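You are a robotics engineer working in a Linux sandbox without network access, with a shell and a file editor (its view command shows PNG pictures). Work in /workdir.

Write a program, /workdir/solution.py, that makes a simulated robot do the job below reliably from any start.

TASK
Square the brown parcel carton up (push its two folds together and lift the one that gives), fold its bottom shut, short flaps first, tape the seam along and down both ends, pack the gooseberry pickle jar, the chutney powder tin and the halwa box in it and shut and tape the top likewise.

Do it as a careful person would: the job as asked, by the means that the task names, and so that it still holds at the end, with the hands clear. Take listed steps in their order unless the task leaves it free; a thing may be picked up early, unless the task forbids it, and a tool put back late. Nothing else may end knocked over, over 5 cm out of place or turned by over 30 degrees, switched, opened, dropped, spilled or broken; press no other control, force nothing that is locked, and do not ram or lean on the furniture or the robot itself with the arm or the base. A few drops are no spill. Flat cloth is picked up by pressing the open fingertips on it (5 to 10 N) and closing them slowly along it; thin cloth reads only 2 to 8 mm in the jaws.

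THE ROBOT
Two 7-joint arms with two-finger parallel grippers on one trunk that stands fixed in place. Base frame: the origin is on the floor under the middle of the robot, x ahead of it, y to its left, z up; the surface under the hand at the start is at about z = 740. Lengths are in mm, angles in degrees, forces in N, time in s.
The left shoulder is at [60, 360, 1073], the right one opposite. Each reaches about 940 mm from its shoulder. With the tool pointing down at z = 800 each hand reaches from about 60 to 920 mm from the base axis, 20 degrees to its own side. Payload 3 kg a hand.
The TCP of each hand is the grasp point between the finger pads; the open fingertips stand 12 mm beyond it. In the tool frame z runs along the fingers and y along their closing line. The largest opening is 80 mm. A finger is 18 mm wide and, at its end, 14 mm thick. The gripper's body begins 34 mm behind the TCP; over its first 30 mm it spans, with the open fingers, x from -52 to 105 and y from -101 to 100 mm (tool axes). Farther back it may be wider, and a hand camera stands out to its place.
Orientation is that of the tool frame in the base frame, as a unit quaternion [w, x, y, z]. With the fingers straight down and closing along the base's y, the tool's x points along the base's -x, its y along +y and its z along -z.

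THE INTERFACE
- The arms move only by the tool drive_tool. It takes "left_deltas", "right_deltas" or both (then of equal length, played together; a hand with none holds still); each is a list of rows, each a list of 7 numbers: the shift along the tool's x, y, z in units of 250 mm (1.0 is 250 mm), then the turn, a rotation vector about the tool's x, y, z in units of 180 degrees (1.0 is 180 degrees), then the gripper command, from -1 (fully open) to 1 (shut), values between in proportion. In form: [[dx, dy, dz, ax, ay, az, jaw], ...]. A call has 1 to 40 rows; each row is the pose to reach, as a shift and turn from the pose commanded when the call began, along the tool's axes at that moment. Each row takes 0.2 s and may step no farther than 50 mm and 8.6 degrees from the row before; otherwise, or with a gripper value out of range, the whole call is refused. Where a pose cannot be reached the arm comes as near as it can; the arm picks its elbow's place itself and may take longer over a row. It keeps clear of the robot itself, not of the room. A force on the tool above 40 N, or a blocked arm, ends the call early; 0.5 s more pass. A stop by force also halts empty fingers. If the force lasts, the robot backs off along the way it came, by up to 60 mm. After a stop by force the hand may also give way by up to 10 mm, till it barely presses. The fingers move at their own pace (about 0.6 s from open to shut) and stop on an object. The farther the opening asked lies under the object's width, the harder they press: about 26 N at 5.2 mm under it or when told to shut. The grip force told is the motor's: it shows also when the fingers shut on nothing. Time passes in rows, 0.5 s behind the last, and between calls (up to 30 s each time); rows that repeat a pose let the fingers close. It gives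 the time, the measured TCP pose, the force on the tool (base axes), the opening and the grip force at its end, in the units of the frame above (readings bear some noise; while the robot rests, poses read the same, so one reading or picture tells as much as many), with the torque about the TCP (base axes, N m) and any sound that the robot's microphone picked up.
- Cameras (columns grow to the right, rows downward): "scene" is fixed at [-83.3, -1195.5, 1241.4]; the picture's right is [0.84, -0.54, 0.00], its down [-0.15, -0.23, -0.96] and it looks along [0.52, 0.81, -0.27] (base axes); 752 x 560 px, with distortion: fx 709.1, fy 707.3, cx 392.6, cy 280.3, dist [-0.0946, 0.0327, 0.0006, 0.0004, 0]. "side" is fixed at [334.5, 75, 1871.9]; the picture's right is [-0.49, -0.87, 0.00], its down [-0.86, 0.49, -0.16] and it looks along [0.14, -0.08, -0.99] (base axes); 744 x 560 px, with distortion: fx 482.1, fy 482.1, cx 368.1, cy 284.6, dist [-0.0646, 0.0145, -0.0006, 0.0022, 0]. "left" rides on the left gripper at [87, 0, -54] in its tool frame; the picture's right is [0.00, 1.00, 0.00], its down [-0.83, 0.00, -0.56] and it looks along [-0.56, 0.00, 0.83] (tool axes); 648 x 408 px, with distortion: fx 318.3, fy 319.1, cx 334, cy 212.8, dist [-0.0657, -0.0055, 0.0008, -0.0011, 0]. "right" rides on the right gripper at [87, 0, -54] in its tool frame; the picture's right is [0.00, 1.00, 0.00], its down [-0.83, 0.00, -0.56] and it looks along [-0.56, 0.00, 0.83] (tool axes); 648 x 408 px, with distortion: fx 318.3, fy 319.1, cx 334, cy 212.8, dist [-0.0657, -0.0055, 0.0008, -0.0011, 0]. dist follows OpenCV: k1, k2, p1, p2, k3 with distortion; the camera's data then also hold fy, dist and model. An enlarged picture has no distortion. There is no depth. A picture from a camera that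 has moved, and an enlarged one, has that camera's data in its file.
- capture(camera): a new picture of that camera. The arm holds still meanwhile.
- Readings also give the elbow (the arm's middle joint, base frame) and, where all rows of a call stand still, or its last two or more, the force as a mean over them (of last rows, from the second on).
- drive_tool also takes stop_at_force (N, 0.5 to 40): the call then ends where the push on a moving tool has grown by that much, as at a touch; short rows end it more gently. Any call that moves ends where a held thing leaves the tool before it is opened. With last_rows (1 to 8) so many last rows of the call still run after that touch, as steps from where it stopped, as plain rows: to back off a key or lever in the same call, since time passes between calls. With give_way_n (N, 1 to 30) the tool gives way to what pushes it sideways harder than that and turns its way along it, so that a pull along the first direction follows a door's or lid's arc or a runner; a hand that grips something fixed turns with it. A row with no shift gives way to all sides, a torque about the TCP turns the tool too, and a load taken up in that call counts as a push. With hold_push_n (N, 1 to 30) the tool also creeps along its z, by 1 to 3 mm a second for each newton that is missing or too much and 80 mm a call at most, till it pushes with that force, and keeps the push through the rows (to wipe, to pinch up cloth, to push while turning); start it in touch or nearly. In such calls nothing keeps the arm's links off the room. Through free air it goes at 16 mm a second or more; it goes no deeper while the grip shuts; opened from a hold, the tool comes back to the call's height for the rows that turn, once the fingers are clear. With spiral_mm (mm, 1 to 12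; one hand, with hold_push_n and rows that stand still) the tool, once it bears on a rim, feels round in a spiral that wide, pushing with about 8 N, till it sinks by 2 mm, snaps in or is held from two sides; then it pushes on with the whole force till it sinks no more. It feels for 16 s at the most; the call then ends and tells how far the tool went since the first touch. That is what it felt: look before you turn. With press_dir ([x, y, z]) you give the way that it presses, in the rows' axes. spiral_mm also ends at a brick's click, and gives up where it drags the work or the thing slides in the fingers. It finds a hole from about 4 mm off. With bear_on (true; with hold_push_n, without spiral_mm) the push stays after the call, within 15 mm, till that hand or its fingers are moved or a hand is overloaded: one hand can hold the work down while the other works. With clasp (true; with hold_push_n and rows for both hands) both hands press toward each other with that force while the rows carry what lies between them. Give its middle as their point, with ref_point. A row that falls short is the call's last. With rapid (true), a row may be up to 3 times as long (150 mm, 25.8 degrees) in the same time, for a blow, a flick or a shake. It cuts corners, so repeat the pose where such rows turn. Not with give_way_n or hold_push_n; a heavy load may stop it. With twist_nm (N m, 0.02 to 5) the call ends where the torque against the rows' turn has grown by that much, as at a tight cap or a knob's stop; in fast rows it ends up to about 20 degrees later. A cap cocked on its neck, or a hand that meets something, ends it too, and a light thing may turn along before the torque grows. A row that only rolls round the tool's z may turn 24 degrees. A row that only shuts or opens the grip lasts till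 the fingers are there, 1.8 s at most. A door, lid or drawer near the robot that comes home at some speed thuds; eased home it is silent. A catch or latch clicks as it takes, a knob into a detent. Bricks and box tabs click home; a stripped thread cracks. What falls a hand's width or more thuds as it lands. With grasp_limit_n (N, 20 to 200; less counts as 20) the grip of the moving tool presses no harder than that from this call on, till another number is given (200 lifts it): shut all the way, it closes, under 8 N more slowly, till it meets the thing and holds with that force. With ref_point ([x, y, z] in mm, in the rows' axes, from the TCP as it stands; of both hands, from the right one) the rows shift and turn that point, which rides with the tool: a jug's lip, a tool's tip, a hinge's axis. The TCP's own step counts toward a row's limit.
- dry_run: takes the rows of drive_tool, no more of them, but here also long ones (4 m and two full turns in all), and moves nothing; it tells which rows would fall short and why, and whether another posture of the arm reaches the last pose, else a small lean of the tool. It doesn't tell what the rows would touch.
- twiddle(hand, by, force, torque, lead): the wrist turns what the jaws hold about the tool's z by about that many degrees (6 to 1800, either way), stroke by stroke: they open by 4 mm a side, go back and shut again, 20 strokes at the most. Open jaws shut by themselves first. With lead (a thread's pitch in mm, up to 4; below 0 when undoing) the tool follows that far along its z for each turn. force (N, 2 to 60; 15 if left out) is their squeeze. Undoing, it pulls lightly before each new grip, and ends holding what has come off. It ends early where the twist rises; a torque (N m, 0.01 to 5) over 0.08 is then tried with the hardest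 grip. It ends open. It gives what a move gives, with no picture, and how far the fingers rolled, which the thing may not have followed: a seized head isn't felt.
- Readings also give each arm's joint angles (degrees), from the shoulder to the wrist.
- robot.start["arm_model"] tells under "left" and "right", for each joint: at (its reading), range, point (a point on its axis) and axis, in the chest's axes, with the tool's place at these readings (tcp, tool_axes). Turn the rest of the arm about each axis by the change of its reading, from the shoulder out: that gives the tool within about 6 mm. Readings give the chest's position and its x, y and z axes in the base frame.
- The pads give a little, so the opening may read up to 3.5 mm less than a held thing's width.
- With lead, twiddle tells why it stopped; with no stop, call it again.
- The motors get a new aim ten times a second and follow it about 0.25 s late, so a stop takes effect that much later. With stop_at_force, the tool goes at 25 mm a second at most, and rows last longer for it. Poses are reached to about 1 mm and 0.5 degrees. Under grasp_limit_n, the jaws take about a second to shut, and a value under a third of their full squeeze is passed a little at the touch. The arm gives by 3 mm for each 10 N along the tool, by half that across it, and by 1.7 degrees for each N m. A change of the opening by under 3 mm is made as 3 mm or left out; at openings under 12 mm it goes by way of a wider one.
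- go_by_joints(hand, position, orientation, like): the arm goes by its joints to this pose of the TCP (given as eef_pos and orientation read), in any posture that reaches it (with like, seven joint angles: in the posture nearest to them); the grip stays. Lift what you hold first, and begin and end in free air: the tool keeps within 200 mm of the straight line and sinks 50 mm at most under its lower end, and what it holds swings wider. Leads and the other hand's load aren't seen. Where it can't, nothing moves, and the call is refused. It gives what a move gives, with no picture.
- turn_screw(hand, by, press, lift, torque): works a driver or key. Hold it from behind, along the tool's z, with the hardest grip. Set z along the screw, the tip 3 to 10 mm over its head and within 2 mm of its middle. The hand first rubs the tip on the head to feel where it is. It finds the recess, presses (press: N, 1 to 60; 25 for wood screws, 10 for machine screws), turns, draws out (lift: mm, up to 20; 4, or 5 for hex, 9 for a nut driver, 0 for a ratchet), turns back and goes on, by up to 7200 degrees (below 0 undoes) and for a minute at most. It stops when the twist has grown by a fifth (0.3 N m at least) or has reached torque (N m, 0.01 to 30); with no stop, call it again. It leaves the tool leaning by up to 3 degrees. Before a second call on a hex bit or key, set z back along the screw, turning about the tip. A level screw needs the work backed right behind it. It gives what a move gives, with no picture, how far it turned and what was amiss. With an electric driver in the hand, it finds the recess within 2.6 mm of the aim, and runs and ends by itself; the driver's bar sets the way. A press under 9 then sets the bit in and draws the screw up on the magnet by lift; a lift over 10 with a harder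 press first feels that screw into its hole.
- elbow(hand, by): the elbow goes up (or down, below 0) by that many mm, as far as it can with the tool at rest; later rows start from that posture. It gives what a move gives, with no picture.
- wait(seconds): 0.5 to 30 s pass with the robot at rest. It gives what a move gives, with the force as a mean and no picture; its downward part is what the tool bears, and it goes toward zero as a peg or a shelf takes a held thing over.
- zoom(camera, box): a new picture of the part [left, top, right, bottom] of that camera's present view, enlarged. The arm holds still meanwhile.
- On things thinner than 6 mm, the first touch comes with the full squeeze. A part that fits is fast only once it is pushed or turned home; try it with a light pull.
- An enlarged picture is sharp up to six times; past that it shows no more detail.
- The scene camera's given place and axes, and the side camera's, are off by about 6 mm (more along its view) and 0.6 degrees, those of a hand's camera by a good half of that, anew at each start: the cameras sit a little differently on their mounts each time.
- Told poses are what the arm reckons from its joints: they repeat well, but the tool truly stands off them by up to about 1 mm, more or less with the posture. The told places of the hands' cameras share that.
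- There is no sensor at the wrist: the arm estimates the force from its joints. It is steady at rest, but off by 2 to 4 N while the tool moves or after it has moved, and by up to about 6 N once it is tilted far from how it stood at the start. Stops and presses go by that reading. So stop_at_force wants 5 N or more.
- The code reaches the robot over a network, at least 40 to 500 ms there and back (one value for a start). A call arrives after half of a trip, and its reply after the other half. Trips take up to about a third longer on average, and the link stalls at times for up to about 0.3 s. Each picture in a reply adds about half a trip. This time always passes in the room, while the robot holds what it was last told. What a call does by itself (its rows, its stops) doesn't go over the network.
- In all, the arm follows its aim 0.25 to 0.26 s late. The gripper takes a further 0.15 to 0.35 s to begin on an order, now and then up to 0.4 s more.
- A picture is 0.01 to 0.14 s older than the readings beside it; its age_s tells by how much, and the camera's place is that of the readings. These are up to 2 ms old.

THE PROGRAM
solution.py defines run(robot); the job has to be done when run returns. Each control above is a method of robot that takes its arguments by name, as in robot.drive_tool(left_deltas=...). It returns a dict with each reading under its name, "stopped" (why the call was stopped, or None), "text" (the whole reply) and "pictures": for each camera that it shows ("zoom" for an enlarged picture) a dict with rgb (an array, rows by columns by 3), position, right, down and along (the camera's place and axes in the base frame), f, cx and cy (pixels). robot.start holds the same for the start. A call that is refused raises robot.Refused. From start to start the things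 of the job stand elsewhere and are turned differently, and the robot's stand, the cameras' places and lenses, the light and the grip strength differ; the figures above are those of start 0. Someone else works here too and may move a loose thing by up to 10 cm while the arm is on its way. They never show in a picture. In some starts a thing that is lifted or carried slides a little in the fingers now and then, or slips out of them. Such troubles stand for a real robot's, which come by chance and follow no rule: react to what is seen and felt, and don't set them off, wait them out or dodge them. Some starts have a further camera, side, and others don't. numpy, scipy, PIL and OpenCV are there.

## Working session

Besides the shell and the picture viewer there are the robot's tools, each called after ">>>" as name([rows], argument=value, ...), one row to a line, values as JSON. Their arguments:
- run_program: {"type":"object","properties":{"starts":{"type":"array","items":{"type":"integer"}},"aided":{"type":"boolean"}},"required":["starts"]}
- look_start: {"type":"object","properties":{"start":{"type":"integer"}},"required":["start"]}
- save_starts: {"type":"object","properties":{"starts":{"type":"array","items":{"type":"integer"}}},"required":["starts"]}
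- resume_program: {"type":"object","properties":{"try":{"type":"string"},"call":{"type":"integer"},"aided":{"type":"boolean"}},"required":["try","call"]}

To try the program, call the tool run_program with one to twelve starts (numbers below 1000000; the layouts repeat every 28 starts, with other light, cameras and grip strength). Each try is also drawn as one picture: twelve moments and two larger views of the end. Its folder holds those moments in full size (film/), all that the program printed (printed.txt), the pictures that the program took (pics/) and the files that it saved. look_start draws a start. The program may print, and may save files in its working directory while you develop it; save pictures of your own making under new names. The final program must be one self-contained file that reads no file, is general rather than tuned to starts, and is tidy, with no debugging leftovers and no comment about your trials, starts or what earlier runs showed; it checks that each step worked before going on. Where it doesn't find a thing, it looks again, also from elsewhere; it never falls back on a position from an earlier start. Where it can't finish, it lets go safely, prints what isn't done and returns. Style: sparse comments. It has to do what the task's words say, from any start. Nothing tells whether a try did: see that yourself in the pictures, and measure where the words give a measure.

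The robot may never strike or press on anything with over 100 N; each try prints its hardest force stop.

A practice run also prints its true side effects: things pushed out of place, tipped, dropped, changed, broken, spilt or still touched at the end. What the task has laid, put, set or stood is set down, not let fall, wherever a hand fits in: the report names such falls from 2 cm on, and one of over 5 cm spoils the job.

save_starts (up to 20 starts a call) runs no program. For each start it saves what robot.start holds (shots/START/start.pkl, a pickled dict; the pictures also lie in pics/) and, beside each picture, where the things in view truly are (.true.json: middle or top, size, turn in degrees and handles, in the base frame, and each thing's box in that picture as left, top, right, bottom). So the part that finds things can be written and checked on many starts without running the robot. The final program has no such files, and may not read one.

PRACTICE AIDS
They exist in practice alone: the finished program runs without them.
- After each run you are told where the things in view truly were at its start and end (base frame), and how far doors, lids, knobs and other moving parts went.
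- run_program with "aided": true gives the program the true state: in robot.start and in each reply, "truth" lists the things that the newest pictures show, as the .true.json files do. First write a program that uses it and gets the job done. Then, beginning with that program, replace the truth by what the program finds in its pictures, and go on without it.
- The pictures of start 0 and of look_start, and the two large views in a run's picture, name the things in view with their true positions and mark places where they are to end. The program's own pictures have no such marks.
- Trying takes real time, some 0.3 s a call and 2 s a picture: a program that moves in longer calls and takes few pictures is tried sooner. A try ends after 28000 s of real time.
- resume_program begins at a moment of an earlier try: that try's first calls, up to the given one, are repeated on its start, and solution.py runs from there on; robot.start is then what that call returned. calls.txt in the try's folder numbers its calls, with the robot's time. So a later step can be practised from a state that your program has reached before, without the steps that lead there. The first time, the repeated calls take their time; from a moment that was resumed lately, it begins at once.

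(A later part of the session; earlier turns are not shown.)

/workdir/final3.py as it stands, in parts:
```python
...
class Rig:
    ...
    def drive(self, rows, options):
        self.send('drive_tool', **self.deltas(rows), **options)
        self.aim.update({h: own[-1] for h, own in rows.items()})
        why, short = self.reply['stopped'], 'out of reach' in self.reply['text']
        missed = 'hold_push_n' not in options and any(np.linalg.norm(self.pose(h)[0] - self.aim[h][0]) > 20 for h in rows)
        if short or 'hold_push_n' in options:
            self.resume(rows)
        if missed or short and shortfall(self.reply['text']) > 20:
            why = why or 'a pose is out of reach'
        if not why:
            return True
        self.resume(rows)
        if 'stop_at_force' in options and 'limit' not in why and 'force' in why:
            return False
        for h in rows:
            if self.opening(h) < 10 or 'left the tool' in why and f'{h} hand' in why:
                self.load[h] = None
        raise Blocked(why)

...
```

>>> run_program(starts=[166,147,151,153,157,159,165,161,141,152])

```text
start 166: the program ran to its end; ended at 777 s after 315 calls; force stops 0; side effects: none; picture: runs/128_start166/film.png
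truly, at the start (base frame, mm): brown parcel carton middle [690.0, -160.0, 742.0], turned -90.0 degrees; gooseberry pickle jar middle [632.0, 26.0, 782.0], turned -80.0 degrees; brown parcel carton inside top [645.0, -160.0, 813.0], turned -90.0 degrees; chutney powder tin middle [721.0, 41.0, 783.0], turned -81.0 degrees; halwa box middle [810.0, 56.0, 778.0], turned -80.0 degrees; brown parcel carton right bottom flap middle [608.0, -330.0, 744.0], turned to -0.0 degrees (shut 90.0, open 0.0); brown parcel carton back bottom flap middle [604.0, -300.0, 751.0], turned to 0.0 degrees (shut 90.0, open 0.0); brown parcel carton right wall middle [690.0, -330.0, 744.0], turned to 2.0 degrees (shut 90.0, open 0.0); brown parcel carton back wall middle [690.0, -300.0, 751.0], turned to 178.0 degrees (shut 90.0, open 0.0); blue tape gun middle [720.0, -530.0, 769.0], turned 10.0 degrees; brown parcel carton right top flap middle [772.0, -330.0, 744.0], turned to -0.0 degrees (shut 90.0, open 0.0); brown parcel carton back top flap middle [776.0, -300.0, 751.0], turned to 0.0 degrees (shut 90.0, open 0.0); brown parcel carton front bottom flap middle [604.0, -160.0, 742.0], turned to 0.0 degrees (shut 90.0, open 0.0); food board middle [721.0, 41.0, 744.0], turned -80.0 degrees; brown parcel carton left bottom flap middle [608.0, -130.0, 748.0], turned to 0.0 degrees (shut 90.0, open 0.0); brown parcel carton left wall middle [690.0, -130.0, 748.0], turned to 2.0 degrees (shut 90.0, open 0.0)
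truly, at the end (base frame, mm): brown parcel carton middle [612.0, -212.0, 792.0], turned -130.0 degrees; gooseberry pickle jar middle [508.0, -209.0, 781.0], turned -90.0 degrees; brown parcel carton inside top [557.0, -166.0, 748.0], turned -130.0 degrees; chutney powder tin middle [604.0, -130.0, 782.0], turned 9.0 degrees; halwa box middle [546.0, -169.0, 776.0], turned -69.0 degrees; brown parcel carton right top flap middle [511.0, -218.0, 839.0], turned to 89.8 degrees (shut 90.0, open 0.0); brown parcel carton back top flap middle [525.0, -148.0, 843.0], turned to 90.1 degrees (shut 90.0, open 0.0); brown parcel carton left top flap middle [598.0, -118.0, 839.0], turned to 89.8 degrees (shut 90.0, open 0.0); brown parcel carton front top flap middle [585.0, -189.0, 843.0], turned to 90.2 degrees (shut 90.0, open 0.0); brown parcel carton right wall middle [490.0, -247.0, 792.0], turned to 87.2 degrees (shut 90.0, open 0.0); brown parcel carton back wall middle [498.0, -125.0, 792.0], turned to 92.8 degrees (shut 90.0, open 0.0)
truly, parts that move: brown parcel carton right bottom flap turns from 90 (shut) to 0 (open) degrees: -0 at the start, -0 to 105.5 on the way, 89.7 at the end; brown parcel carton back bottom flap turns from 90 (shut) to 0 (open) degrees: 0 at the start, -3.4 to 90 on the way, 90 at the end; brown parcel carton right wall turns from 90 (shut) to 0 (open) degrees: 2 at the start, 2 to 95.2 on the way, 87.2 at the end; brown parcel carton back wall turns from 90 (shut) to 0 (open) degrees: 178 at the start, 84.8 to 178 on the way, 92.8 at the end; brown parcel carton right top flap turns from 90 (shut) to 0 (open) degrees: -0 at the start, -0 to 108.8 on the way, 89.8 at the end; brown parcel carton back top flap turns from 90 (shut) to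 0 (open) degrees: 0 at the start, -77.3 to 90.1 on the way, 90.1 at the end; brown parcel carton front bottom flap turns from 90 (shut) to 0 (open) degrees: 0 at the start, -2.1 to 90 on the way, 90 at the end; brown parcel carton left bottom flap turns from 90 (shut) to 0 (open) degrees: 0 at the start, 0 to 105.1 on the way, 89.7 at the end
The carton is packed and taped.

start 147: the program ran to its end; ended at 485 s after 288 calls; force stops 0; side effects: none; picture: runs/128_start147/film.png
truly, at the start (base frame, mm): brown parcel carton middle [638.0, -57.0, 742.0], turned -89.0 degrees; gooseberry pickle jar middle [736.0, 161.0, 782.0], turned 73.0 degrees; brown parcel carton inside top [593.0, -57.0, 813.0], turned -89.0 degrees; chutney powder tin middle [650.0, 187.0, 783.0], turned 73.0 degrees; halwa box middle [563.0, 213.0, 778.0], turned 73.0 degrees; brown parcel carton back bottom flap middle [553.0, -198.0, 751.0], turned to 0.0 degrees (shut 90.0, open 0.0); brown parcel carton right bottom flap middle [558.0, -228.0, 744.0], turned to -0.0 degrees (shut 90.0, open 0.0); brown parcel carton back wall middle [640.0, -197.0, 751.0], turned to 178.0 degrees (shut 90.0, open 0.0); brown parcel carton front bottom flap middle [551.0, -58.0, 742.0], turned to 0.0 degrees (shut 90.0, open 0.0); brown parcel carton left bottom flap middle [555.0, -28.0, 748.0], turned to 0.0 degrees (shut 90.0, open 0.0); brown parcel carton right wall middle [640.0, -227.0, 744.0], turned to 2.0 degrees (shut 90.0, open 0.0); brown parcel carton left wall middle [637.0, -27.0, 748.0], turned to 2.0 degrees (shut 90.0, open 0.0); brown parcel carton back top flap middle [726.0, -195.0, 751.0], turned to 0.0 degrees (shut 90.0, open 0.0); brown parcel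 carton right top flap middle [722.0, -226.0, 744.0], turned to -0.0 degrees (shut 90.0, open 0.0); food board middle [650.0, 187.0, 744.0], turned 73.0 degrees; brown parcel carton front top flap middle [724.0, -56.0, 742.0], turned to 0.0 degrees (shut 90.0, open 0.0)
truly, at the end (base frame, mm): brown parcel carton middle [623.0, -197.0, 742.0], turned -90.0 degrees; gooseberry pickle jar middle [736.0, 161.0, 782.0], turned 73.0 degrees; brown parcel carton inside top [579.0, -197.0, 813.0], turned -90.0 degrees; chutney powder tin middle [650.0, 187.0, 783.0], turned 73.0 degrees; halwa box middle [563.0, 213.0, 778.0], turned 73.0 degrees; brown parcel carton back bottom flap middle [537.0, -257.0, 872.0], turned to 0.0 degrees (shut 90.0, open 0.0); brown parcel carton back wall middle [623.0, -257.0, 872.0], turned to 115.3 degrees (shut 90.0, open 0.0); brown parcel carton back top flap middle [710.0, -257.0, 872.0], turned to 0.0 degrees (shut 90.0, open 0.0); brown parcel carton left bottom flap middle [541.0, -126.0, 808.0], turned to 0.0 degrees (shut 90.0, open 0.0); brown parcel carton right bottom flap middle [541.0, -329.0, 806.0], turned to -0.0 degrees (shut 90.0, open 0.0); brown parcel carton left wall middle [623.0, -125.0, 808.0], turned to 64.7 degrees (shut 90.0, open 0.0); brown parcel carton right wall middle [623.0, -329.0, 806.0], turned to 64.7 degrees (shut 90.0, open 0.0)
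truly, parts that move: brown parcel carton back bottom flap turns from 90 (shut) to 0 (open) degrees: 0 at the start, 0 to 0 on the way, 0 at the end; brown parcel carton right bottom flap turns from 90 (shut) to 0 (open) degrees: -0 at the start, -0 to -0 on the way, -0 at the end; brown parcel carton back wall turns from 90 (shut) to 0 (open) degrees: 178 at the start, 85.9 to 178 on the way, 115.3 at the end; brown parcel carton front bottom flap turns from 90 (shut) to 0 (open) degrees: 0 at the start, 0 to 0 on the way, 0 at the end; brown parcel carton left bottom flap turns from 90 (shut) to 0 (open) degrees: 0 at the start, 0 to 0 on the way, 0 at the end; brown parcel carton right wall turns from 90 (shut) to 0 (open) degrees: 2 at the start, 2 to 94.1 on the way, 64.7 at the end; brown parcel carton left wall turns from 90 (shut) to 0 (open) degrees: 2 at the start, 2 to 94.1 on the way, 64.7 at the end; brown parcel carton back top flap turns from 90 (shut) to 0 (open) degrees: 0 at the start, 0 to 0 on the way, 0 at the end
Interrupted: no posture suits the work
Interrupted: no posture suits the work
Interrupted: no posture suits the work
Interrupted: no posture suits the work
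Interrupted: no posture suits the work
Interrupted: no posture suits the work
Interrupted: no posture suits the work
Interrupted: no posture suits the work
Interrupted: no posture suits the work
Interrupted: no posture suits the work
Interrupted: no posture suits the work
Interrupted: no posture suits the work
Stopped: it did not work in 12 tries. Not done: stand the carton on its top; fold the short bottom flaps; fold the long bottom flaps; tape the bottom; lay the tape gun aside; turn the carton over; stand the carton on its bottom; spread the top flaps; pack the halwa box; pack the gooseberry pickle jar; pack the chutney powder tin; fold the short top flaps; fold the long top flaps; tape the top; lay the tape gun aside

start 151: the program ran to its end; ended at 712 s after 314 calls; force stops 0; side effects: none; picture: runs/128_start151/film.png
truly, at the start (base frame, mm): brown parcel carton middle [547.0, -85.0, 742.0], turned -79.0 degrees; gooseberry pickle jar middle [619.0, 295.0, 782.0], turned -140.0 degrees; brown parcel carton inside top [503.0, -94.0, 813.0], turned -79.0 degrees; chutney powder tin middle [677.0, 226.0, 783.0], turned -140.0 degrees; halwa box middle [734.0, 156.0, 778.0], turned -140.0 degrees; brown parcel carton back bottom flap middle [488.0, -239.0, 751.0], turned to 0.0 degrees (shut 90.0, open 0.0); brown parcel carton back wall middle [573.0, -223.0, 751.0], turned to 178.0 degrees (shut 90.0, open 0.0); brown parcel carton front bottom flap middle [462.0, -102.0, 742.0], turned to 0.0 degrees (shut 90.0, open 0.0); brown parcel carton left bottom flap middle [460.0, -71.0, 748.0], turned to 0.0 degrees (shut 90.0, open 0.0); brown parcel carton left wall middle [541.0, -56.0, 748.0], turned to 2.0 degrees (shut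 90.0, open 0.0); brown parcel carton right bottom flap middle [498.0, -268.0, 744.0], turned to -0.0 degrees (shut 90.0, open 0.0); brown parcel carton right wall middle [579.0, -253.0, 744.0], turned to 2.0 degrees (shut 90.0, open 0.0); brown parcel carton back top flap middle [658.0, -207.0, 751.0], turned to 0.0 degrees (shut 90.0, open 0.0); brown parcel carton left top flap middle [622.0, -40.0, 748.0], turned to 0.0 degrees (shut 90.0, open 0.0); brown parcel carton front top flap middle [632.0, -69.0, 742.0], turned to 0.0 degrees (shut 90.0, open 0.0); brown parcel carton right top flap middle [660.0, -237.0, 744.0], turned to -0.0 degrees (shut 90.0, open 0.0)
truly, at the end (base frame, mm): brown parcel carton middle [593.0, -102.0, 792.0], turned -127.0 degrees; brown parcel carton inside top [535.0, -59.0, 748.0], turned -127.0 degrees; chutney powder tin middle [578.0, -20.0, 782.0], turned 30.0 degrees; halwa box middle [535.0, -63.0, 777.0], turned -65.0 degrees; brown parcel carton right top flap middle [493.0, -114.0, 839.0], turned to 90.0 degrees (shut 90.0, open 0.0); brown parcel carton back top flap middle [503.0, -43.0, 843.0], turned to 90.3 degrees (shut 90.0, open 0.0); brown parcel carton left top flap middle [574.0, -10.0, 839.0], turned to 90.0 degrees (shut 90.0, open 0.0); brown parcel carton front top flap middle [564.0, -81.0, 843.0], turned to 90.3 degrees (shut 90.0, open 0.0); brown parcel carton right wall middle [473.0, -144.0, 792.0], turned to 87.2 degrees (shut 90.0, open 0.0); brown parcel carton back wall middle [474.0, -22.0, 792.0], turned to 92.8 degrees (shut 90.0, open 0.0)
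truly, parts that move: brown parcel carton back bottom flap turns from 90 (shut) to 0 (open) degrees: 0 at the start, -2.1 to 90.2 on the way, 90 at the end; brown parcel carton back wall turns from 90 (shut) to 0 (open) degrees: 178 at the start, 84.6 to 178 on the way, 92.8 at the end; brown parcel carton front bottom flap turns from 90 (shut) to 0 (open) degrees: 0 at the start, -1.9 to 90.1 on the way, 90 at the end; brown parcel carton left bottom flap turns from 90 (shut) to 0 (open) degrees: 0 at the start, 0 to 105.4 on the way, 89.7 at the end; brown parcel carton left wall turns from 90 (shut) to 0 (open) degrees: 2 at the start, 2 to 95.4 on the way, 87.2 at the end; brown parcel carton right bottom flap turns from 90 (shut) to 0 (open) degrees: -0 at the start, -0 to 105.5 on the way, 89.7 at the end; brown parcel carton right wall turns from 90 (shut) to 0 (open) degrees: 2 at the start, 2 to 95.4 on the way, 87.2 at the end; brown parcel carton back top flap turns from 90 (shut) to 0 (open) degrees: 0 at the start, -75.5 to 90.3 on the way, 90.3 at the end
The carton is packed and taped.

start 153: the program ran to its end; ended at 705 s after 299 calls; force stops 0; side effects: none; picture: runs/128_start153/film.png
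truly, at the start (base frame, mm): brown parcel carton middle [657.0, -117.0, 742.0], turned -63.0 degrees; gooseberry pickle jar middle [521.0, 119.0, 782.0], turned -59.0 degrees; brown parcel carton inside top [617.0, -137.0, 813.0], turned -63.0 degrees; chutney powder tin middle [598.0, 165.0, 783.0], turned -59.0 degrees; halwa box middle [675.0, 211.0, 778.0], turned -59.0 degrees; food board middle [598.0, 165.0, 744.0], turned -59.0 degrees; brown parcel carton back bottom flap middle [643.0, -281.0, 751.0], turned to 0.0 degrees (shut 90.0, open 0.0); brown parcel carton right bottom flap middle [660.0, -306.0, 744.0], turned to -0.0 degrees (shut 90.0, open 0.0); brown parcel carton back wall middle [720.0, -242.0, 751.0], turned to 178.0 degrees (shut 90.0, open 0.0); blue tape gun middle [655.0, -458.0, 769.0], turned 7.0 degrees; brown parcel carton right wall middle [733.0, -270.0, 744.0], turned to 2.0 degrees (shut 90.0, open 0.0); brown parcel carton front bottom flap middle [580.0, -156.0, 742.0], turned to 0.0 degrees (shut 90.0, open 0.0); brown parcel carton left bottom flap middle [570.0, -127.0, 748.0], turned to 0.0 degrees (shut 90.0, open 0.0); brown parcel carton back top flap middle [797.0, -204.0, 751.0], turned to 0.0 degrees (shut 90.0, open 0.0); brown parcel carton left wall middle [643.0, -90.0, 748.0], turned to 2.0 degrees (shut 90.0, open 0.0); brown parcel carton right top flap middle [807.0, -232.0, 744.0], turned to -0.0 degrees (shut 90.0, open 0.0)
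truly, at the end (base frame, mm): brown parcel carton middle [626.0, -187.0, 792.0], turned -133.0 degrees; gooseberry pickle jar middle [525.0, -176.0, 781.0], turned -72.0 degrees; brown parcel carton inside top [573.0, -138.0, 748.0], turned -133.0 degrees; chutney powder tin middle [623.0, -100.0, 782.0], turned 28.0 degrees; halwa box middle [574.0, -142.0, 777.0], turned -72.0 degrees; brown parcel carton right top flap middle [525.0, -188.0, 839.0], turned to 89.7 degrees (shut 90.0, open 0.0); brown parcel carton back top flap middle [543.0, -119.0, 843.0], turned to 90.0 degrees (shut 90.0, open 0.0); brown parcel carton left top flap middle [617.0, -93.0, 839.0], turned to 89.7 degrees (shut 90.0, open 0.0); brown parcel carton front top flap middle [600.0, -163.0, 843.0], turned to 90.0 degrees (shut 90.0, open 0.0); brown parcel carton right wall middle [502.0, -215.0, 792.0], turned to 87.2 degrees (shut 90.0, open 0.0); brown parcel carton back wall middle [516.0, -94.0, 792.0], turned to 92.8 degrees (shut 90.0, open 0.0)
truly, parts that move: brown parcel carton back bottom flap turns from 90 (shut) to 0 (open) degrees: 0 at the start, -2.1 to 90 on the way, 90 at the end; brown parcel carton right bottom flap turns from 90 (shut) to 0 (open) degrees: -0 at the start, -0 to 105.3 on the way, 89.7 at the end; brown parcel carton back wall turns from 90 (shut) to 0 (open) degrees: 178 at the start, 85.5 to 178 on the way, 92.8 at the end; brown parcel carton right wall turns from 90 (shut) to 0 (open) degrees: 2 at the start, 2 to 94.5 on the way, 87.2 at the end; brown parcel carton front bottom flap turns from 90 (shut) to 0 (open) degrees: 0 at the start, -2.3 to 90 on the way, 90 at the end; brown parcel carton left bottom flap turns from 90 (shut)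 to 0 (open) degrees: 0 at the start, 0 to 105.3 on the way, 89.7 at the end; brown parcel carton back top flap turns from 90 (shut) to 0 (open) degrees: 0 at the start, -74 to 90 on the way, 90 at the end; brown parcel carton left wall turns from 90 (shut) to 0 (open) degrees: 2 at the start, 2 to 94.5 on the way, 87.2 at the end
The carton is packed and taped.

start 157: the program ran to its end; ended at 748 s after 339 calls; force stops 0; side effects: none; picture: runs/128_start157/film.png
truly, at the start (base frame, mm): brown parcel carton middle [557.0, -128.0, 742.0], turned -88.0 degrees; gooseberry pickle jar middle [719.0, 83.0, 782.0], turned 75.0 degrees; brown parcel carton inside top [513.0, -129.0, 813.0], turned -88.0 degrees; chutney powder tin middle [633.0, 107.0, 783.0], turned 75.0 degrees; halwa box middle [546.0, 130.0, 778.0], turned 75.0 degrees; brown parcel carton back bottom flap middle [477.0, -271.0, 751.0], turned to 0.0 degrees (shut 90.0, open 0.0); brown parcel carton right bottom flap middle [482.0, -301.0, 744.0], turned to -0.0 degrees (shut 90.0, open 0.0); food board middle [633.0, 107.0, 744.0], turned 75.0 degrees; brown parcel carton back wall middle [563.0, -267.0, 751.0], turned to 178.0 degrees (shut 90.0, open 0.0); brown parcel carton right wall middle [564.0, -298.0, 744.0], turned to 2.0 degrees (shut 90.0, open 0.0); brown parcel carton front bottom flap middle [471.0, -131.0, 742.0], turned to 0.0 degrees (shut 90.0, open 0.0); brown parcel carton left bottom flap middle [474.0, -101.0, 748.0], turned to 0.0 degrees (shut 90.0, open 0.0); brown parcel carton back top flap middle [649.0, -264.0, 751.0], turned to 0.0 degrees (shut 90.0, open 0.0); brown parcel carton right top flap middle [647.0, -294.0, 744.0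], turned to -0.0 degrees (shut 90.0, open 0.0); brown parcel carton left wall middle [556.0, -98.0, 748.0], turned to 2.0 degrees (shut 90.0, open 0.0); brown parcel carton front top flap middle [644.0, -124.0, 742.0], turned to 0.0 degrees (shut 90.0, open 0.0)
truly, at the end (base frame, mm): brown parcel carton middle [575.0, -184.0, 792.0], turned -126.0 degrees; gooseberry pickle jar middle [470.0, -189.0, 781.0], turned 70.0 degrees; brown parcel carton inside top [517.0, -142.0, 748.0], turned -126.0 degrees; chutney powder tin middle [559.0, -101.0, 782.0], turned 68.0 degrees; halwa box middle [517.0, -144.0, 777.0], turned 116.0 degrees; brown parcel carton right top flap middle [475.0, -198.0, 839.0], turned to 89.9 degrees (shut 90.0, open 0.0); brown parcel carton back top flap middle [484.0, -126.0, 843.0], turned to 90.1 degrees (shut 90.0, open 0.0); brown parcel carton left top flap middle [555.0, -92.0, 839.0], turned to 89.9 degrees (shut 90.0, open 0.0); brown parcel carton front top flap middle [546.0, -163.0, 843.0], turned to 90.2 degrees (shut 90.0, open 0.0); brown parcel carton right wall middle [456.0, -227.0, 792.0], turned to 87.2 degrees (shut 90.0, open 0.0); brown parcel carton back wall middle [455.0, -105.0, 792.0], turned to 92.8 degrees (shut 90.0, open 0.0)
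truly, parts that move: brown parcel carton back bottom flap turns from 90 (shut) to 0 (open) degrees: 0 at the start, -5.6 to 90.1 on the way, 90 at the end; brown parcel carton right bottom flap turns from 90 (shut) to 0 (open) degrees: -0 at the start, -0 to 103.7 on the way, 89.7 at the end; brown parcel carton back wall turns from 90 (shut) to 0 (open) degrees: 178 at the start, 85.8 to 178 on the way, 92.8 at the end; brown parcel carton right wall turns from 90 (shut) to 0 (open) degrees: 2 at the start, 2 to 94.2 on the way, 87.2 at the end; brown parcel carton front bottom flap turns from 90 (shut) to 0 (open) degrees: 0 at the start, -2.7 to 90 on the way, 90 at the end; brown parcel carton left bottom flap turns from 90 (shut) to 0 (open) degrees: 0 at the start, 0 to 105.3 on the way, 89.7 at the end; brown parcel carton back top flap turns from 90 (shut) to 0 (open) degrees: 0 at the start, -76.6 to 90.1 on the way, 90.1 at the end; brown parcel carton right top flap turns from 90 (shut) to 0 (open) degrees: -0 at the start, -0 to 106 on the way, 89.9 at the end
Interrupted: stopped in row 9 (right hand): the held thing left the tool; the commanded pose is now the measured one
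The carton is packed and taped.

start 159: the program ran to its end; ended at 680 s after 303 calls; force stops 0; side effects: none; picture: runs/128_start159/film.png
truly, at the start (base frame, mm): brown parcel carton middle [697.0, -32.0, 742.0], turned -101.0 degrees; gooseberry pickle jar middle [813.0, 200.0, 782.0], turned 13.0 degrees; brown parcel carton inside top [653.0, -23.0, 813.0], turned -101.0 degrees; chutney powder tin middle [793.0, 288.0, 783.0], turned 13.0 degrees; halwa box middle [773.0, 376.0, 778.0], turned 13.0 degrees; brown parcel carton back bottom flap middle [586.0, -153.0, 751.0], turned to 0.0 degrees (shut 90.0, open 0.0); brown parcel carton right bottom flap middle [584.0, -183.0, 744.0], turned to -0.0 degrees (shut 90.0, open 0.0); brown parcel carton back wall middle [670.0, -169.0, 751.0], turned to 178.0 degrees (shut 90.0, open 0.0); brown parcel carton front bottom flap middle [612.0, -15.0, 742.0], turned to 0.0 degrees (shut 90.0, open 0.0); brown parcel carton left bottom flap middle [622.0, 14.0, 748.0], turned to 0.0 degrees (shut 90.0, open 0.0); brown parcel carton back top flap middle [755.0, -186.0, 751.0], turned to 0.0 degrees (shut 90.0, open 0.0); brown parcel carton left wall middle [703.0, -2.0, 748.0], turned to 2.0 degrees (shut 90.0, open 0.0); blue tape gun middle [720.0, -380.0, 769.0], turned 10.0 degrees; brown parcel carton front top flap middle [782.0, -48.0, 742.0], turned to 0.0 degrees (shut 90.0, open 0.0); brown parcel carton left top flap middle [784.0, -18.0, 748.0], turned to 0.0 degrees (shut 90.0, open 0.0)
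truly, at the end (base frame, mm): brown parcel carton middle [646.0, -154.0, 793.0], turned -133.0 degrees; gooseberry pickle jar middle [544.0, -146.0, 782.0], turned -19.0 degrees; brown parcel carton inside top [594.0, -105.0, 748.0], turned -133.0 degrees; chutney powder tin middle [641.0, -69.0, 783.0], turned 40.0 degrees; halwa box middle [591.0, -107.0, 777.0], turned -71.0 degrees; brown parcel carton right top flap middle [545.0, -154.0, 840.0], turned to 89.7 degrees (shut 90.0, open 0.0); brown parcel carton back top flap middle [563.0, -85.0, 843.0], turned to 90.0 degrees (shut 90.0, open 0.0); brown parcel carton left top flap middle [638.0, -59.0, 840.0], turned to 89.7 degrees (shut 90.0, open 0.0); brown parcel carton front top flap middle [620.0, -129.0, 844.0], turned to 90.0 degrees (shut 90.0, open 0.0); brown parcel carton right wall middle [522.0, -181.0, 793.0], turned to 87.2 degrees (shut 90.0, open 0.0); brown parcel carton back wall middle [537.0, -60.0, 792.0], turned to 92.8 degrees (shut 90.0, open 0.0)
truly, parts that move: brown parcel carton back bottom flap turns from 90 (shut) to 0 (open) degrees: 0 at the start, -4.3 to 90 on the way, 89.7 at the end; brown parcel carton right bottom flap turns from 90 (shut) to 0 (open) degrees: -0 at the start, -0 to 105.1 on the way, 89.6 at the end; brown parcel carton back wall turns from 90 (shut) to 0 (open) degrees: 178 at the start, 85.2 to 178 on the way, 92.8 at the end; brown parcel carton front bottom flap turns from 90 (shut) to 0 (open) degrees: 0 at the start, -3 to 89.7 on the way, 89.7 at the end; brown parcel carton left bottom flap turns from 90 (shut) to 0 (open) degrees: 0 at the start, 0 to 105.4 on the way, 89.6 at the end; brown parcel carton back top flap turns from 90 (shut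) to 0 (open) degrees: 0 at the start, -77.5 to 90.3 on the way, 90 at the end; brown parcel carton left wall turns from 90 (shut) to 0 (open) degrees: 2 at the start, 2 to 94.8 on the way, 87.2 at the end; brown parcel carton front top flap turns from 90 (shut) to 0 (open) degrees: 0 at the start, -75.2 to 90.3 on the way, 90 at the end
The carton is packed and taped.

start 165: the program ran to its end; ended at 699 s after 310 calls; force stops 0; side effects: none; picture: runs/128_start165/film.png
truly, at the start (base frame, mm): brown parcel carton middle [638.0, -186.0, 742.0], turned -87.0 degrees; gooseberry pickle jar middle [827.0, 166.0, 782.0], turned 106.0 degrees; brown parcel carton inside top [593.0, -188.0, 813.0], turned -87.0 degrees; chutney powder tin middle [740.0, 141.0, 783.0], turned 106.0 degrees; halwa box middle [653.0, 117.0, 778.0], turned 106.0 degrees; brown parcel carton back wall middle [645.0, -326.0, 751.0], turned to 178.0 degrees (shut 90.0, open 0.0); brown parcel carton back bottom flap middle [558.0, -330.0, 751.0], turned to 0.0 degrees (shut 90.0, open 0.0); brown parcel carton right wall middle [646.0, -356.0, 744.0], turned to 2.0 degrees (shut 90.0, open 0.0); brown parcel carton right bottom flap middle [564.0, -360.0, 744.0], turned to -0.0 degrees (shut 90.0, open 0.0); brown parcel carton back top flap middle [731.0, -322.0, 751.0], turned to 0.0 degrees (shut 90.0, open 0.0); food board middle [740.0, 141.0, 744.0], turned 106.0 degrees; brown parcel carton front bottom flap middle [552.0, -190.0, 742.0], turned to 0.0 degrees (shut 90.0, open 0.0); blue tape gun middle [641.0, -523.0, 769.0], turned 6.0 degrees; brown parcel carton left wall middle [637.0, -156.0, 748.0], turned to 2.0 degrees (shut 90.0, open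 0.0); brown parcel carton left bottom flap middle [554.0, -160.0, 748.0], turned to 0.0 degrees (shut 90.0, open 0.0); brown parcel carton front top flap middle [724.0, -182.0, 742.0], turned to 0.0 degrees (shut 90.0, open 0.0)
truly, at the end (base frame, mm): brown parcel carton middle [636.0, -167.0, 792.0], turned -133.0 degrees; gooseberry pickle jar middle [531.0, -157.0, 781.0], turned 72.0 degrees; brown parcel carton inside top [584.0, -117.0, 748.0], turned -133.0 degrees; chutney powder tin middle [632.0, -79.0, 782.0], turned 113.0 degrees; halwa box middle [584.0, -120.0, 777.0], turned 108.0 degrees; brown parcel carton right top flap middle [535.0, -167.0, 839.0], turned to 90.0 degrees (shut 90.0, open 0.0); brown parcel carton back top flap middle [554.0, -97.0, 843.0], turned to 90.3 degrees (shut 90.0, open 0.0); brown parcel carton left top flap middle [629.0, -73.0, 839.0], turned to 90.0 degrees (shut 90.0, open 0.0); brown parcel carton front top flap middle [611.0, -142.0, 843.0], turned to 90.3 degrees (shut 90.0, open 0.0); brown parcel carton right wall middle [512.0, -194.0, 792.0], turned to 87.2 degrees (shut 90.0, open 0.0); brown parcel carton back wall middle [528.0, -73.0, 792.0], turned to 92.8 degrees (shut 90.0, open 0.0)
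truly, parts that move: brown parcel carton back wall turns from 90 (shut) to 0 (open) degrees: 178 at the start, 85.1 to 178 on the way, 92.8 at the end; brown parcel carton back bottom flap turns from 90 (shut) to 0 (open) degrees: 0 at the start, -4.5 to 90.3 on the way, 90 at the end; brown parcel carton right wall turns from 90 (shut) to 0 (open) degrees: 2 at the start, 2 to 94.9 on the way, 87.2 at the end; brown parcel carton right bottom flap turns from 90 (shut) to 0 (open) degrees: -0 at the start, -0 to 104.9 on the way, 89.7 at the end; brown parcel carton back top flap turns from 90 (shut) to 0 (open) degrees: 0 at the start, -76.5 to 90.3 on the way, 90.3 at the end; brown parcel carton front bottom flap turns from 90 (shut) to 0 (open) degrees: 0 at the start, -1.7 to 90.3 on the way, 90 at the end; brown parcel carton left wall turns from 90 (shut) to 0 (open) degrees: 2 at the start, 2 to 94.9 on the way, 87.2 at the end; brown parcel carton left bottom flap turns from 90 (shut) to 0 (open) degrees: 0 at the start, 0 to 105.4 on the way, 89.7 at the end
The carton is packed and taped.

start 161: the program ran to its end; ended at 751 s after 298 calls; force stops 0; side effects: none; picture: runs/128_start161/film.png
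truly, at the start (base frame, mm): brown parcel carton middle [490.0, -10.0, 742.0], turned -90.0 degrees; gooseberry pickle jar middle [606.0, 249.0, 782.0], turned 59.0 degrees; brown parcel carton inside top [445.0, -10.0, 813.0], turned -90.0 degrees; chutney powder tin middle [529.0, 295.0, 783.0], turned 59.0 degrees; halwa box middle [452.0, 341.0, 778.0], turned 59.0 degrees; brown parcel carton back top flap middle [576.0, -150.0, 751.0], turned to 0.0 degrees (shut 90.0, open 0.0); brown parcel carton right top flap middle [572.0, -180.0, 744.0], turned to -0.0 degrees (shut 90.0, open 0.0); brown parcel carton back wall middle [490.0, -150.0, 751.0], turned to 178.0 degrees (shut 90.0, open 0.0); food board middle [529.0, 295.0, 744.0], turned 59.0 degrees; brown parcel carton right wall middle [490.0, -180.0, 744.0], turned to 2.0 degrees (shut 90.0, open 0.0); brown parcel carton front top flap middle [576.0, -10.0, 742.0], turned to 0.0 degrees (shut 90.0, open 0.0); brown parcel carton left top flap middle [572.0, 20.0, 748.0], turned to 0.0 degrees (shut 90.0, open 0.0); brown parcel carton back bottom flap middle [404.0, -150.0, 751.0], turned to 0.0 degrees (shut 90.0, open 0.0); brown parcel carton right bottom flap middle [408.0, -180.0, 744.0], turned to -0.0 degrees (shut 90.0, open 0.0); brown parcel carton left wall middle [490.0, 20.0, 748.0], turned to 2.0 degrees (shut 90.0, open 0.0); blue tape gun middle [520.0, -380.0, 769.0], turned 10.0 degrees
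truly, at the end (base frame, mm): brown parcel carton middle [571.0, -151.0, 792.0], turned -128.0 degrees; gooseberry pickle jar middle [465.0, -151.0, 781.0], turned 52.0 degrees; brown parcel carton inside top [514.0, -107.0, 748.0], turned -128.0 degrees; chutney powder tin middle [560.0, -66.0, 782.0], turned -129.0 degrees; halwa box middle [510.0, -109.0, 777.0], turned 113.0 degrees; brown parcel carton right top flap middle [470.0, -161.0, 839.0], turned to 90.0 degrees (shut 90.0, open 0.0); brown parcel carton back top flap middle [482.0, -90.0, 843.0], turned to 90.2 degrees (shut 90.0, open 0.0); brown parcel carton left top flap middle [554.0, -58.0, 839.0], turned to 90.0 degrees (shut 90.0, open 0.0); brown parcel carton front top flap middle [543.0, -129.0, 843.0], turned to 90.3 degrees (shut 90.0, open 0.0); brown parcel carton right wall middle [449.0, -190.0, 792.0], turned to 87.2 degrees (shut 90.0, open 0.0)
truly, parts that move: brown parcel carton back top flap turns from 90 (shut) to 0 (open) degrees: 0 at the start, -75.9 to 90.2 on the way, 90.2 at the end; brown parcel carton right top flap turns from 90 (shut) to 0 (open) degrees: -0 at the start, -0 to 108.9 on the way, 90 at the end; brown parcel carton back wall turns from 90 (shut) to 0 (open) degrees: 178 at the start, 84.1 to 178 on the way, 92.8 at the end; brown parcel carton right wall turns from 90 (shut) to 0 (open) degrees: 2 at the start, 2 to 95.9 on the way, 87.2 at the end; brown parcel carton front top flap turns from 90 (shut) to 0 (open) degrees: 0 at the start, -71 to 90.4 on the way, 90.3 at the end; brown parcel carton left top flap turns from 90 (shut) to 0 (open) degrees: 0 at the start, 0 to 107 on the way, 90 at the end; brown parcel carton back bottom flap turns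 from 90 (shut) to 0 (open) degrees: 0 at the start, -4.6 to 90.3 on the way, 90 at the end; brown parcel carton right bottom flap turns from 90 (shut) to 0 (open) degrees: -0 at the start, -0 to 105.2 on the way, 89.7 at the end
The carton is packed and taped.

start 141: the program ran to its end; ended at 781 s after 348 calls; force stops 1, the hardest at 46 N; side effects: none; picture: runs/128_start141/film.png
truly, at the start (base frame, mm): gooseberry pickle jar middle [596.0, 6.0, 782.0], turned -1.0 degrees; brown parcel carton inside top [347.0, -187.0, 813.0], turned -93.0 degrees; chutney powder tin middle [597.0, 96.0, 783.0], turned -1.0 degrees; halwa box middle [598.0, 186.0, 778.0], turned -1.0 degrees; food board middle [597.0, 96.0, 744.0], turned -1.0 degrees; brown parcel carton back top flap middle [472.0, -332.0, 751.0], turned to 0.0 degrees (shut 90.0, open 0.0); brown parcel carton front top flap middle [478.0, -192.0, 742.0], turned to 0.0 degrees (shut 90.0, open 0.0); brown parcel carton left top flap middle [475.0, -162.0, 748.0], turned to 0.0 degrees (shut 90.0, open 0.0); brown parcel carton back wall middle [385.0, -328.0, 751.0], turned to 178.0 degrees (shut 90.0, open 0.0); brown parcel carton left wall middle [393.0, -158.0, 748.0], turned to 2.0 degrees (shut 90.0, open 0.0); brown parcel carton back bottom flap middle [299.0, -324.0, 751.0], turned to 0.0 degrees (shut 90.0, open 0.0); brown parcel carton left bottom flap middle [311.0, -155.0, 748.0], turned to 0.0 degrees (shut 90.0, open 0.0); brown parcel carton front bottom flap middle [305.0, -185.0, 742.0], turned to 0.0 degrees (shut 90.0, open 0.0); yellow school t-shirt middle [779.0, -80.0, 775.0], its own corners (two of the hem, then the upper outer ends) [[698.0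, -75.0, 742.0], [774.0, -57.0, 741.0], [795.0, -178.0, 741.0], [718.0, -7.0, 743.0]], the middle of its top edge [871.0, -133.0, 742.0], 17% lying open; blue tape gun middle [460.0, -538.0, 769.0], turned 10.0 degrees
truly, at the end (base frame, mm): brown parcel carton middle [522.0, -171.0, 792.0], turned -122.0 degrees; gooseberry pickle jar middle [419.0, -180.0, 781.0], turned 37.0 degrees; chutney powder tin middle [500.0, -87.0, 782.0], turned -3.0 degrees; halwa box middle [463.0, -137.0, 777.0], turned -61.0 degrees; brown parcel carton right top flap middle [423.0, -191.0, 839.0], turned to 89.8 degrees (shut 90.0, open 0.0); brown parcel carton back top flap middle [427.0, -120.0, 843.0], turned to 90.1 degrees (shut 90.0, open 0.0); brown parcel carton left top flap middle [496.0, -81.0, 839.0], turned to 89.8 degrees (shut 90.0, open 0.0); brown parcel carton front top flap middle [492.0, -152.0, 843.0], turned to 90.1 degrees (shut 90.0, open 0.0); brown parcel carton right wall middle [405.0, -222.0, 792.0], turned to 87.2 degrees (shut 90.0, open 0.0)
truly, parts that move: brown parcel carton back top flap turns from 90 (shut) to 0 (open) degrees: 0 at the start, -75.4 to 90.3 on the way, 90.1 at the end; brown parcel carton front top flap turns from 90 (shut) to 0 (open) degrees: 0 at the start, -77.3 to 90.3 on the way, 90.1 at the end; brown parcel carton left top flap turns from 90 (shut) to 0 (open) degrees: 0 at the start, -0.1 to 107.2 on the way, 89.8 at the end; brown parcel carton back wall turns from 90 (shut) to 0 (open) degrees: 178 at the start, 84.8 to 178 on the way, 92.8 at the end; brown parcel carton left wall turns from 90 (shut) to 0 (open) degrees: 2 at the start, 2 to 95.2 on the way, 87.2 at the end; brown parcel carton back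 bottom flap turns from 90 (shut) to 0 (open) degrees: 0 at the start, -1.7 to 90.2 on the way, 90 at the end; brown parcel carton left bottom flap turns from 90 (shut) to 0 (open) degrees: 0 at the start, 0 to 105 on the way, 89.7 at the end; brown parcel carton front bottom flap turns from 90 (shut) to 0 (open) degrees: 0 at the start, -1.7 to 90.2 on the way, 90 at the end
Interrupted: stopped in row 11 (right hand): the held thing left the tool; the commanded pose is now the measured one
Interrupted: stopped in row 8 (left hand): the force on the tool passed its limit at 46 N (the readings are from after the stop); the commanded pose is now the measured one
The carton is packed and taped.

start 152: the program ran to its end; ended at 805 s after 322 calls; force stops 0; side effects: none; picture: runs/128_start152/film.png
truly, at the start (base frame, mm): brown parcel carton middle [528.0, -242.0, 742.0], turned -122.0 degrees; gooseberry pickle jar middle [618.0, -25.0, 782.0], turned 38.0 degrees; brown parcel carton inside top [490.0, -219.0, 813.0], turned -122.0 degrees; chutney powder tin middle [563.0, 47.0, 783.0], turned 38.0 degrees; halwa box middle [508.0, 118.0, 778.0], turned 38.0 degrees; brown parcel carton back bottom flap middle [381.0, -316.0, 751.0], turned to 0.0 degrees (shut 90.0, open 0.0); brown parcel carton back wall middle [454.0, -361.0, 751.0], turned to 178.0 degrees (shut 90.0, open 0.0); brown parcel carton back top flap middle [528.0, -407.0, 751.0], turned to 0.0 degrees (shut 90.0, open 0.0); food board middle [563.0, 47.0, 744.0], turned 38.0 degrees; brown parcel carton front bottom flap middle [454.0, -197.0, 742.0], turned to 0.0 degrees (shut 90.0, open 0.0); brown parcel carton left bottom flap middle [473.0, -173.0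, 748.0], turned to 0.0 degrees (shut 90.0, open 0.0); brown parcel carton left wall middle [543.0, -216.0, 748.0], turned to 2.0 degrees (shut 90.0, open 0.0); brown parcel carton front top flap middle [601.0, -287.0, 742.0], turned to 0.0 degrees (shut 90.0, open 0.0); brown parcel carton left top flap middle [614.0, -260.0, 748.0], turned to 0.0 degrees (shut 90.0, open 0.0); blue tape gun middle [513.0, -588.0, 769.0], turned 9.0 degrees
truly, at the end (base frame, mm): brown parcel carton middle [532.0, -196.0, 792.0], turned -125.0 degrees; gooseberry pickle jar middle [431.0, -203.0, 781.0], turned 33.0 degrees; brown parcel carton inside top [474.0, -155.0, 748.0], turned -125.0 degrees; halwa box middle [471.0, -154.0, 777.0], turned 116.0 degrees; brown parcel carton right top flap middle [432.0, -210.0, 839.0], turned to 89.8 degrees (shut 90.0, open 0.0); brown parcel carton back top flap middle [441.0, -139.0, 843.0], turned to 90.0 degrees (shut 90.0, open 0.0); brown parcel carton left top flap middle [512.0, -104.0, 839.0], turned to 89.8 degrees (shut 90.0, open 0.0); brown parcel carton front top flap middle [503.0, -176.0, 843.0], turned to 90.1 degrees (shut 90.0, open 0.0); brown parcel carton right wall middle [413.0, -240.0, 792.0], turned to 87.2 degrees (shut 90.0, open 0.0)
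truly, parts that move: brown parcel carton back bottom flap turns from 90 (shut) to 0 (open) degrees: 0 at the start, -5 to 90.3 on the way, 90 at the end; brown parcel carton back wall turns from 90 (shut) to 0 (open) degrees: 178 at the start, 84.4 to 178 on the way, 92.8 at the end; brown parcel carton back top flap turns from 90 (shut) to 0 (open) degrees: 0 at the start, -76.4 to 90.3 on the way, 90 at the end; brown parcel carton front bottom flap turns from 90 (shut) to 0 (open) degrees: 0 at the start, -1.5 to 90 on the way, 90 at the end; brown parcel carton left bottom flap turns from 90 (shut) to 0 (open) degrees: 0 at the start, 0 to 105.9 on the way, 89.7 at the end; brown parcel carton left wall turns from 90 (shut) to 0 (open) degrees: 2 at the start, 2 to 95.6 on the way, 87.2 at the end; brown parcel carton front top flap turns from 90 (shut) to 0 (open) degrees: 0 at the start, -74.1 to 90.3 on the way, 90.1 at the end; brown parcel carton left top flap turns from 90 (shut) to 0 (open) degrees: 0 at the start, 0 to 90 on the way, 89.8 at the end
The carton is packed and taped.
```

```bash
cd /workdir; cmp solution.py final3.py && echo same; python3 -c "
from PIL import Image
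S=[166,151,153,157,159,165,161,141,152]
im=Image.new('RGB',(427*3,300*3))
for i,s in enumerate(S):
    f=Image.open(f'runs/128_start{s}/film.png'); w,h=f.size
    im.paste(f.crop((w//2,600,w,h)).resize((427,300)),(427*(i%3),300*(i//3)))
im.save('/tmp/a.png')
"; awk 'NR>30 && NR<110' runs/128_start147/calls.txt | tr '\n' ';' | sed 's/ s / /g; s/drive_tool/dr/g; s/capture/cap/g'
```

```text
same
31 78.1 dr;32 85.7 dr;33 86.0 dry_run;34 92.0 dr;35 93.4 wait;36 93.7 cap;37 94.3 cap;38 95.1 dry_run;39 102.7 dr;40 111.6 dr;41 121.2 dr;42 125.6 dr;43 125.9 dry_run;44 132.7 dr;45 134.1 wait;46 134.4 cap;47 134.9 cap;48 135.8 dry_run;49 139.1 go_by_joints;50 139.5 dry_run;51 141.6 go_by_joints;52 142.0 dry_run;53 143.9 go_by_joints;54 144.3 dry_run;55 147.9 go_by_joints;56 148.3 dry_run;57 150.9 go_by_joints;58 153.3 go_by_joints;59 153.8 dry_run;60 155.8 dr;61 156.9 dr;62 157.2 dry_run;63 160.6 dr;64 162.0 wait;65 162.3 cap;66 162.9 cap;67 166.7 dr;68 167.1 dry_run;69 170.0 go_by_joints;70 172.4 go_by_joints;71 172.8 dry_run;72 174.9 go_by_joints;73 175.3 dry_run;74 177.5 go_by_joints;75 177.9 dry_run;76 179.9 go_by_joints;77 180.3 dry_run;78 183.7 go_by_joints;79 184.1 dry_run;80 186.9 dr;81 187.9 dr;82 188.2 dry_run;83 190.9 dr;84 192.3 wait;85 192.6 cap;86 193.1 cap;87 197.0 dr;88 197.4 dry_run;89 201.0 go_by_joints;90 201.5 dry_run;91 203.6 go_by_joints;92 204.0 dry_run;93 206.1 go_by_joints;94 206.5 dry_run;95 208.5 go_by_joints;96 209.0 dry_run;97 210.9 go_by_joints;98 211.3 dry_run;99 213.9 dr;100 214.9 dr;101 215.3 dry_run;102 218.0 dr;103 219.3 wait;104 219.6 cap;105 220.2 cap;106 224.1 dr;107 224.4 dry_run;108 227.9 go_by_joints;109 228.3 dry_run;
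```

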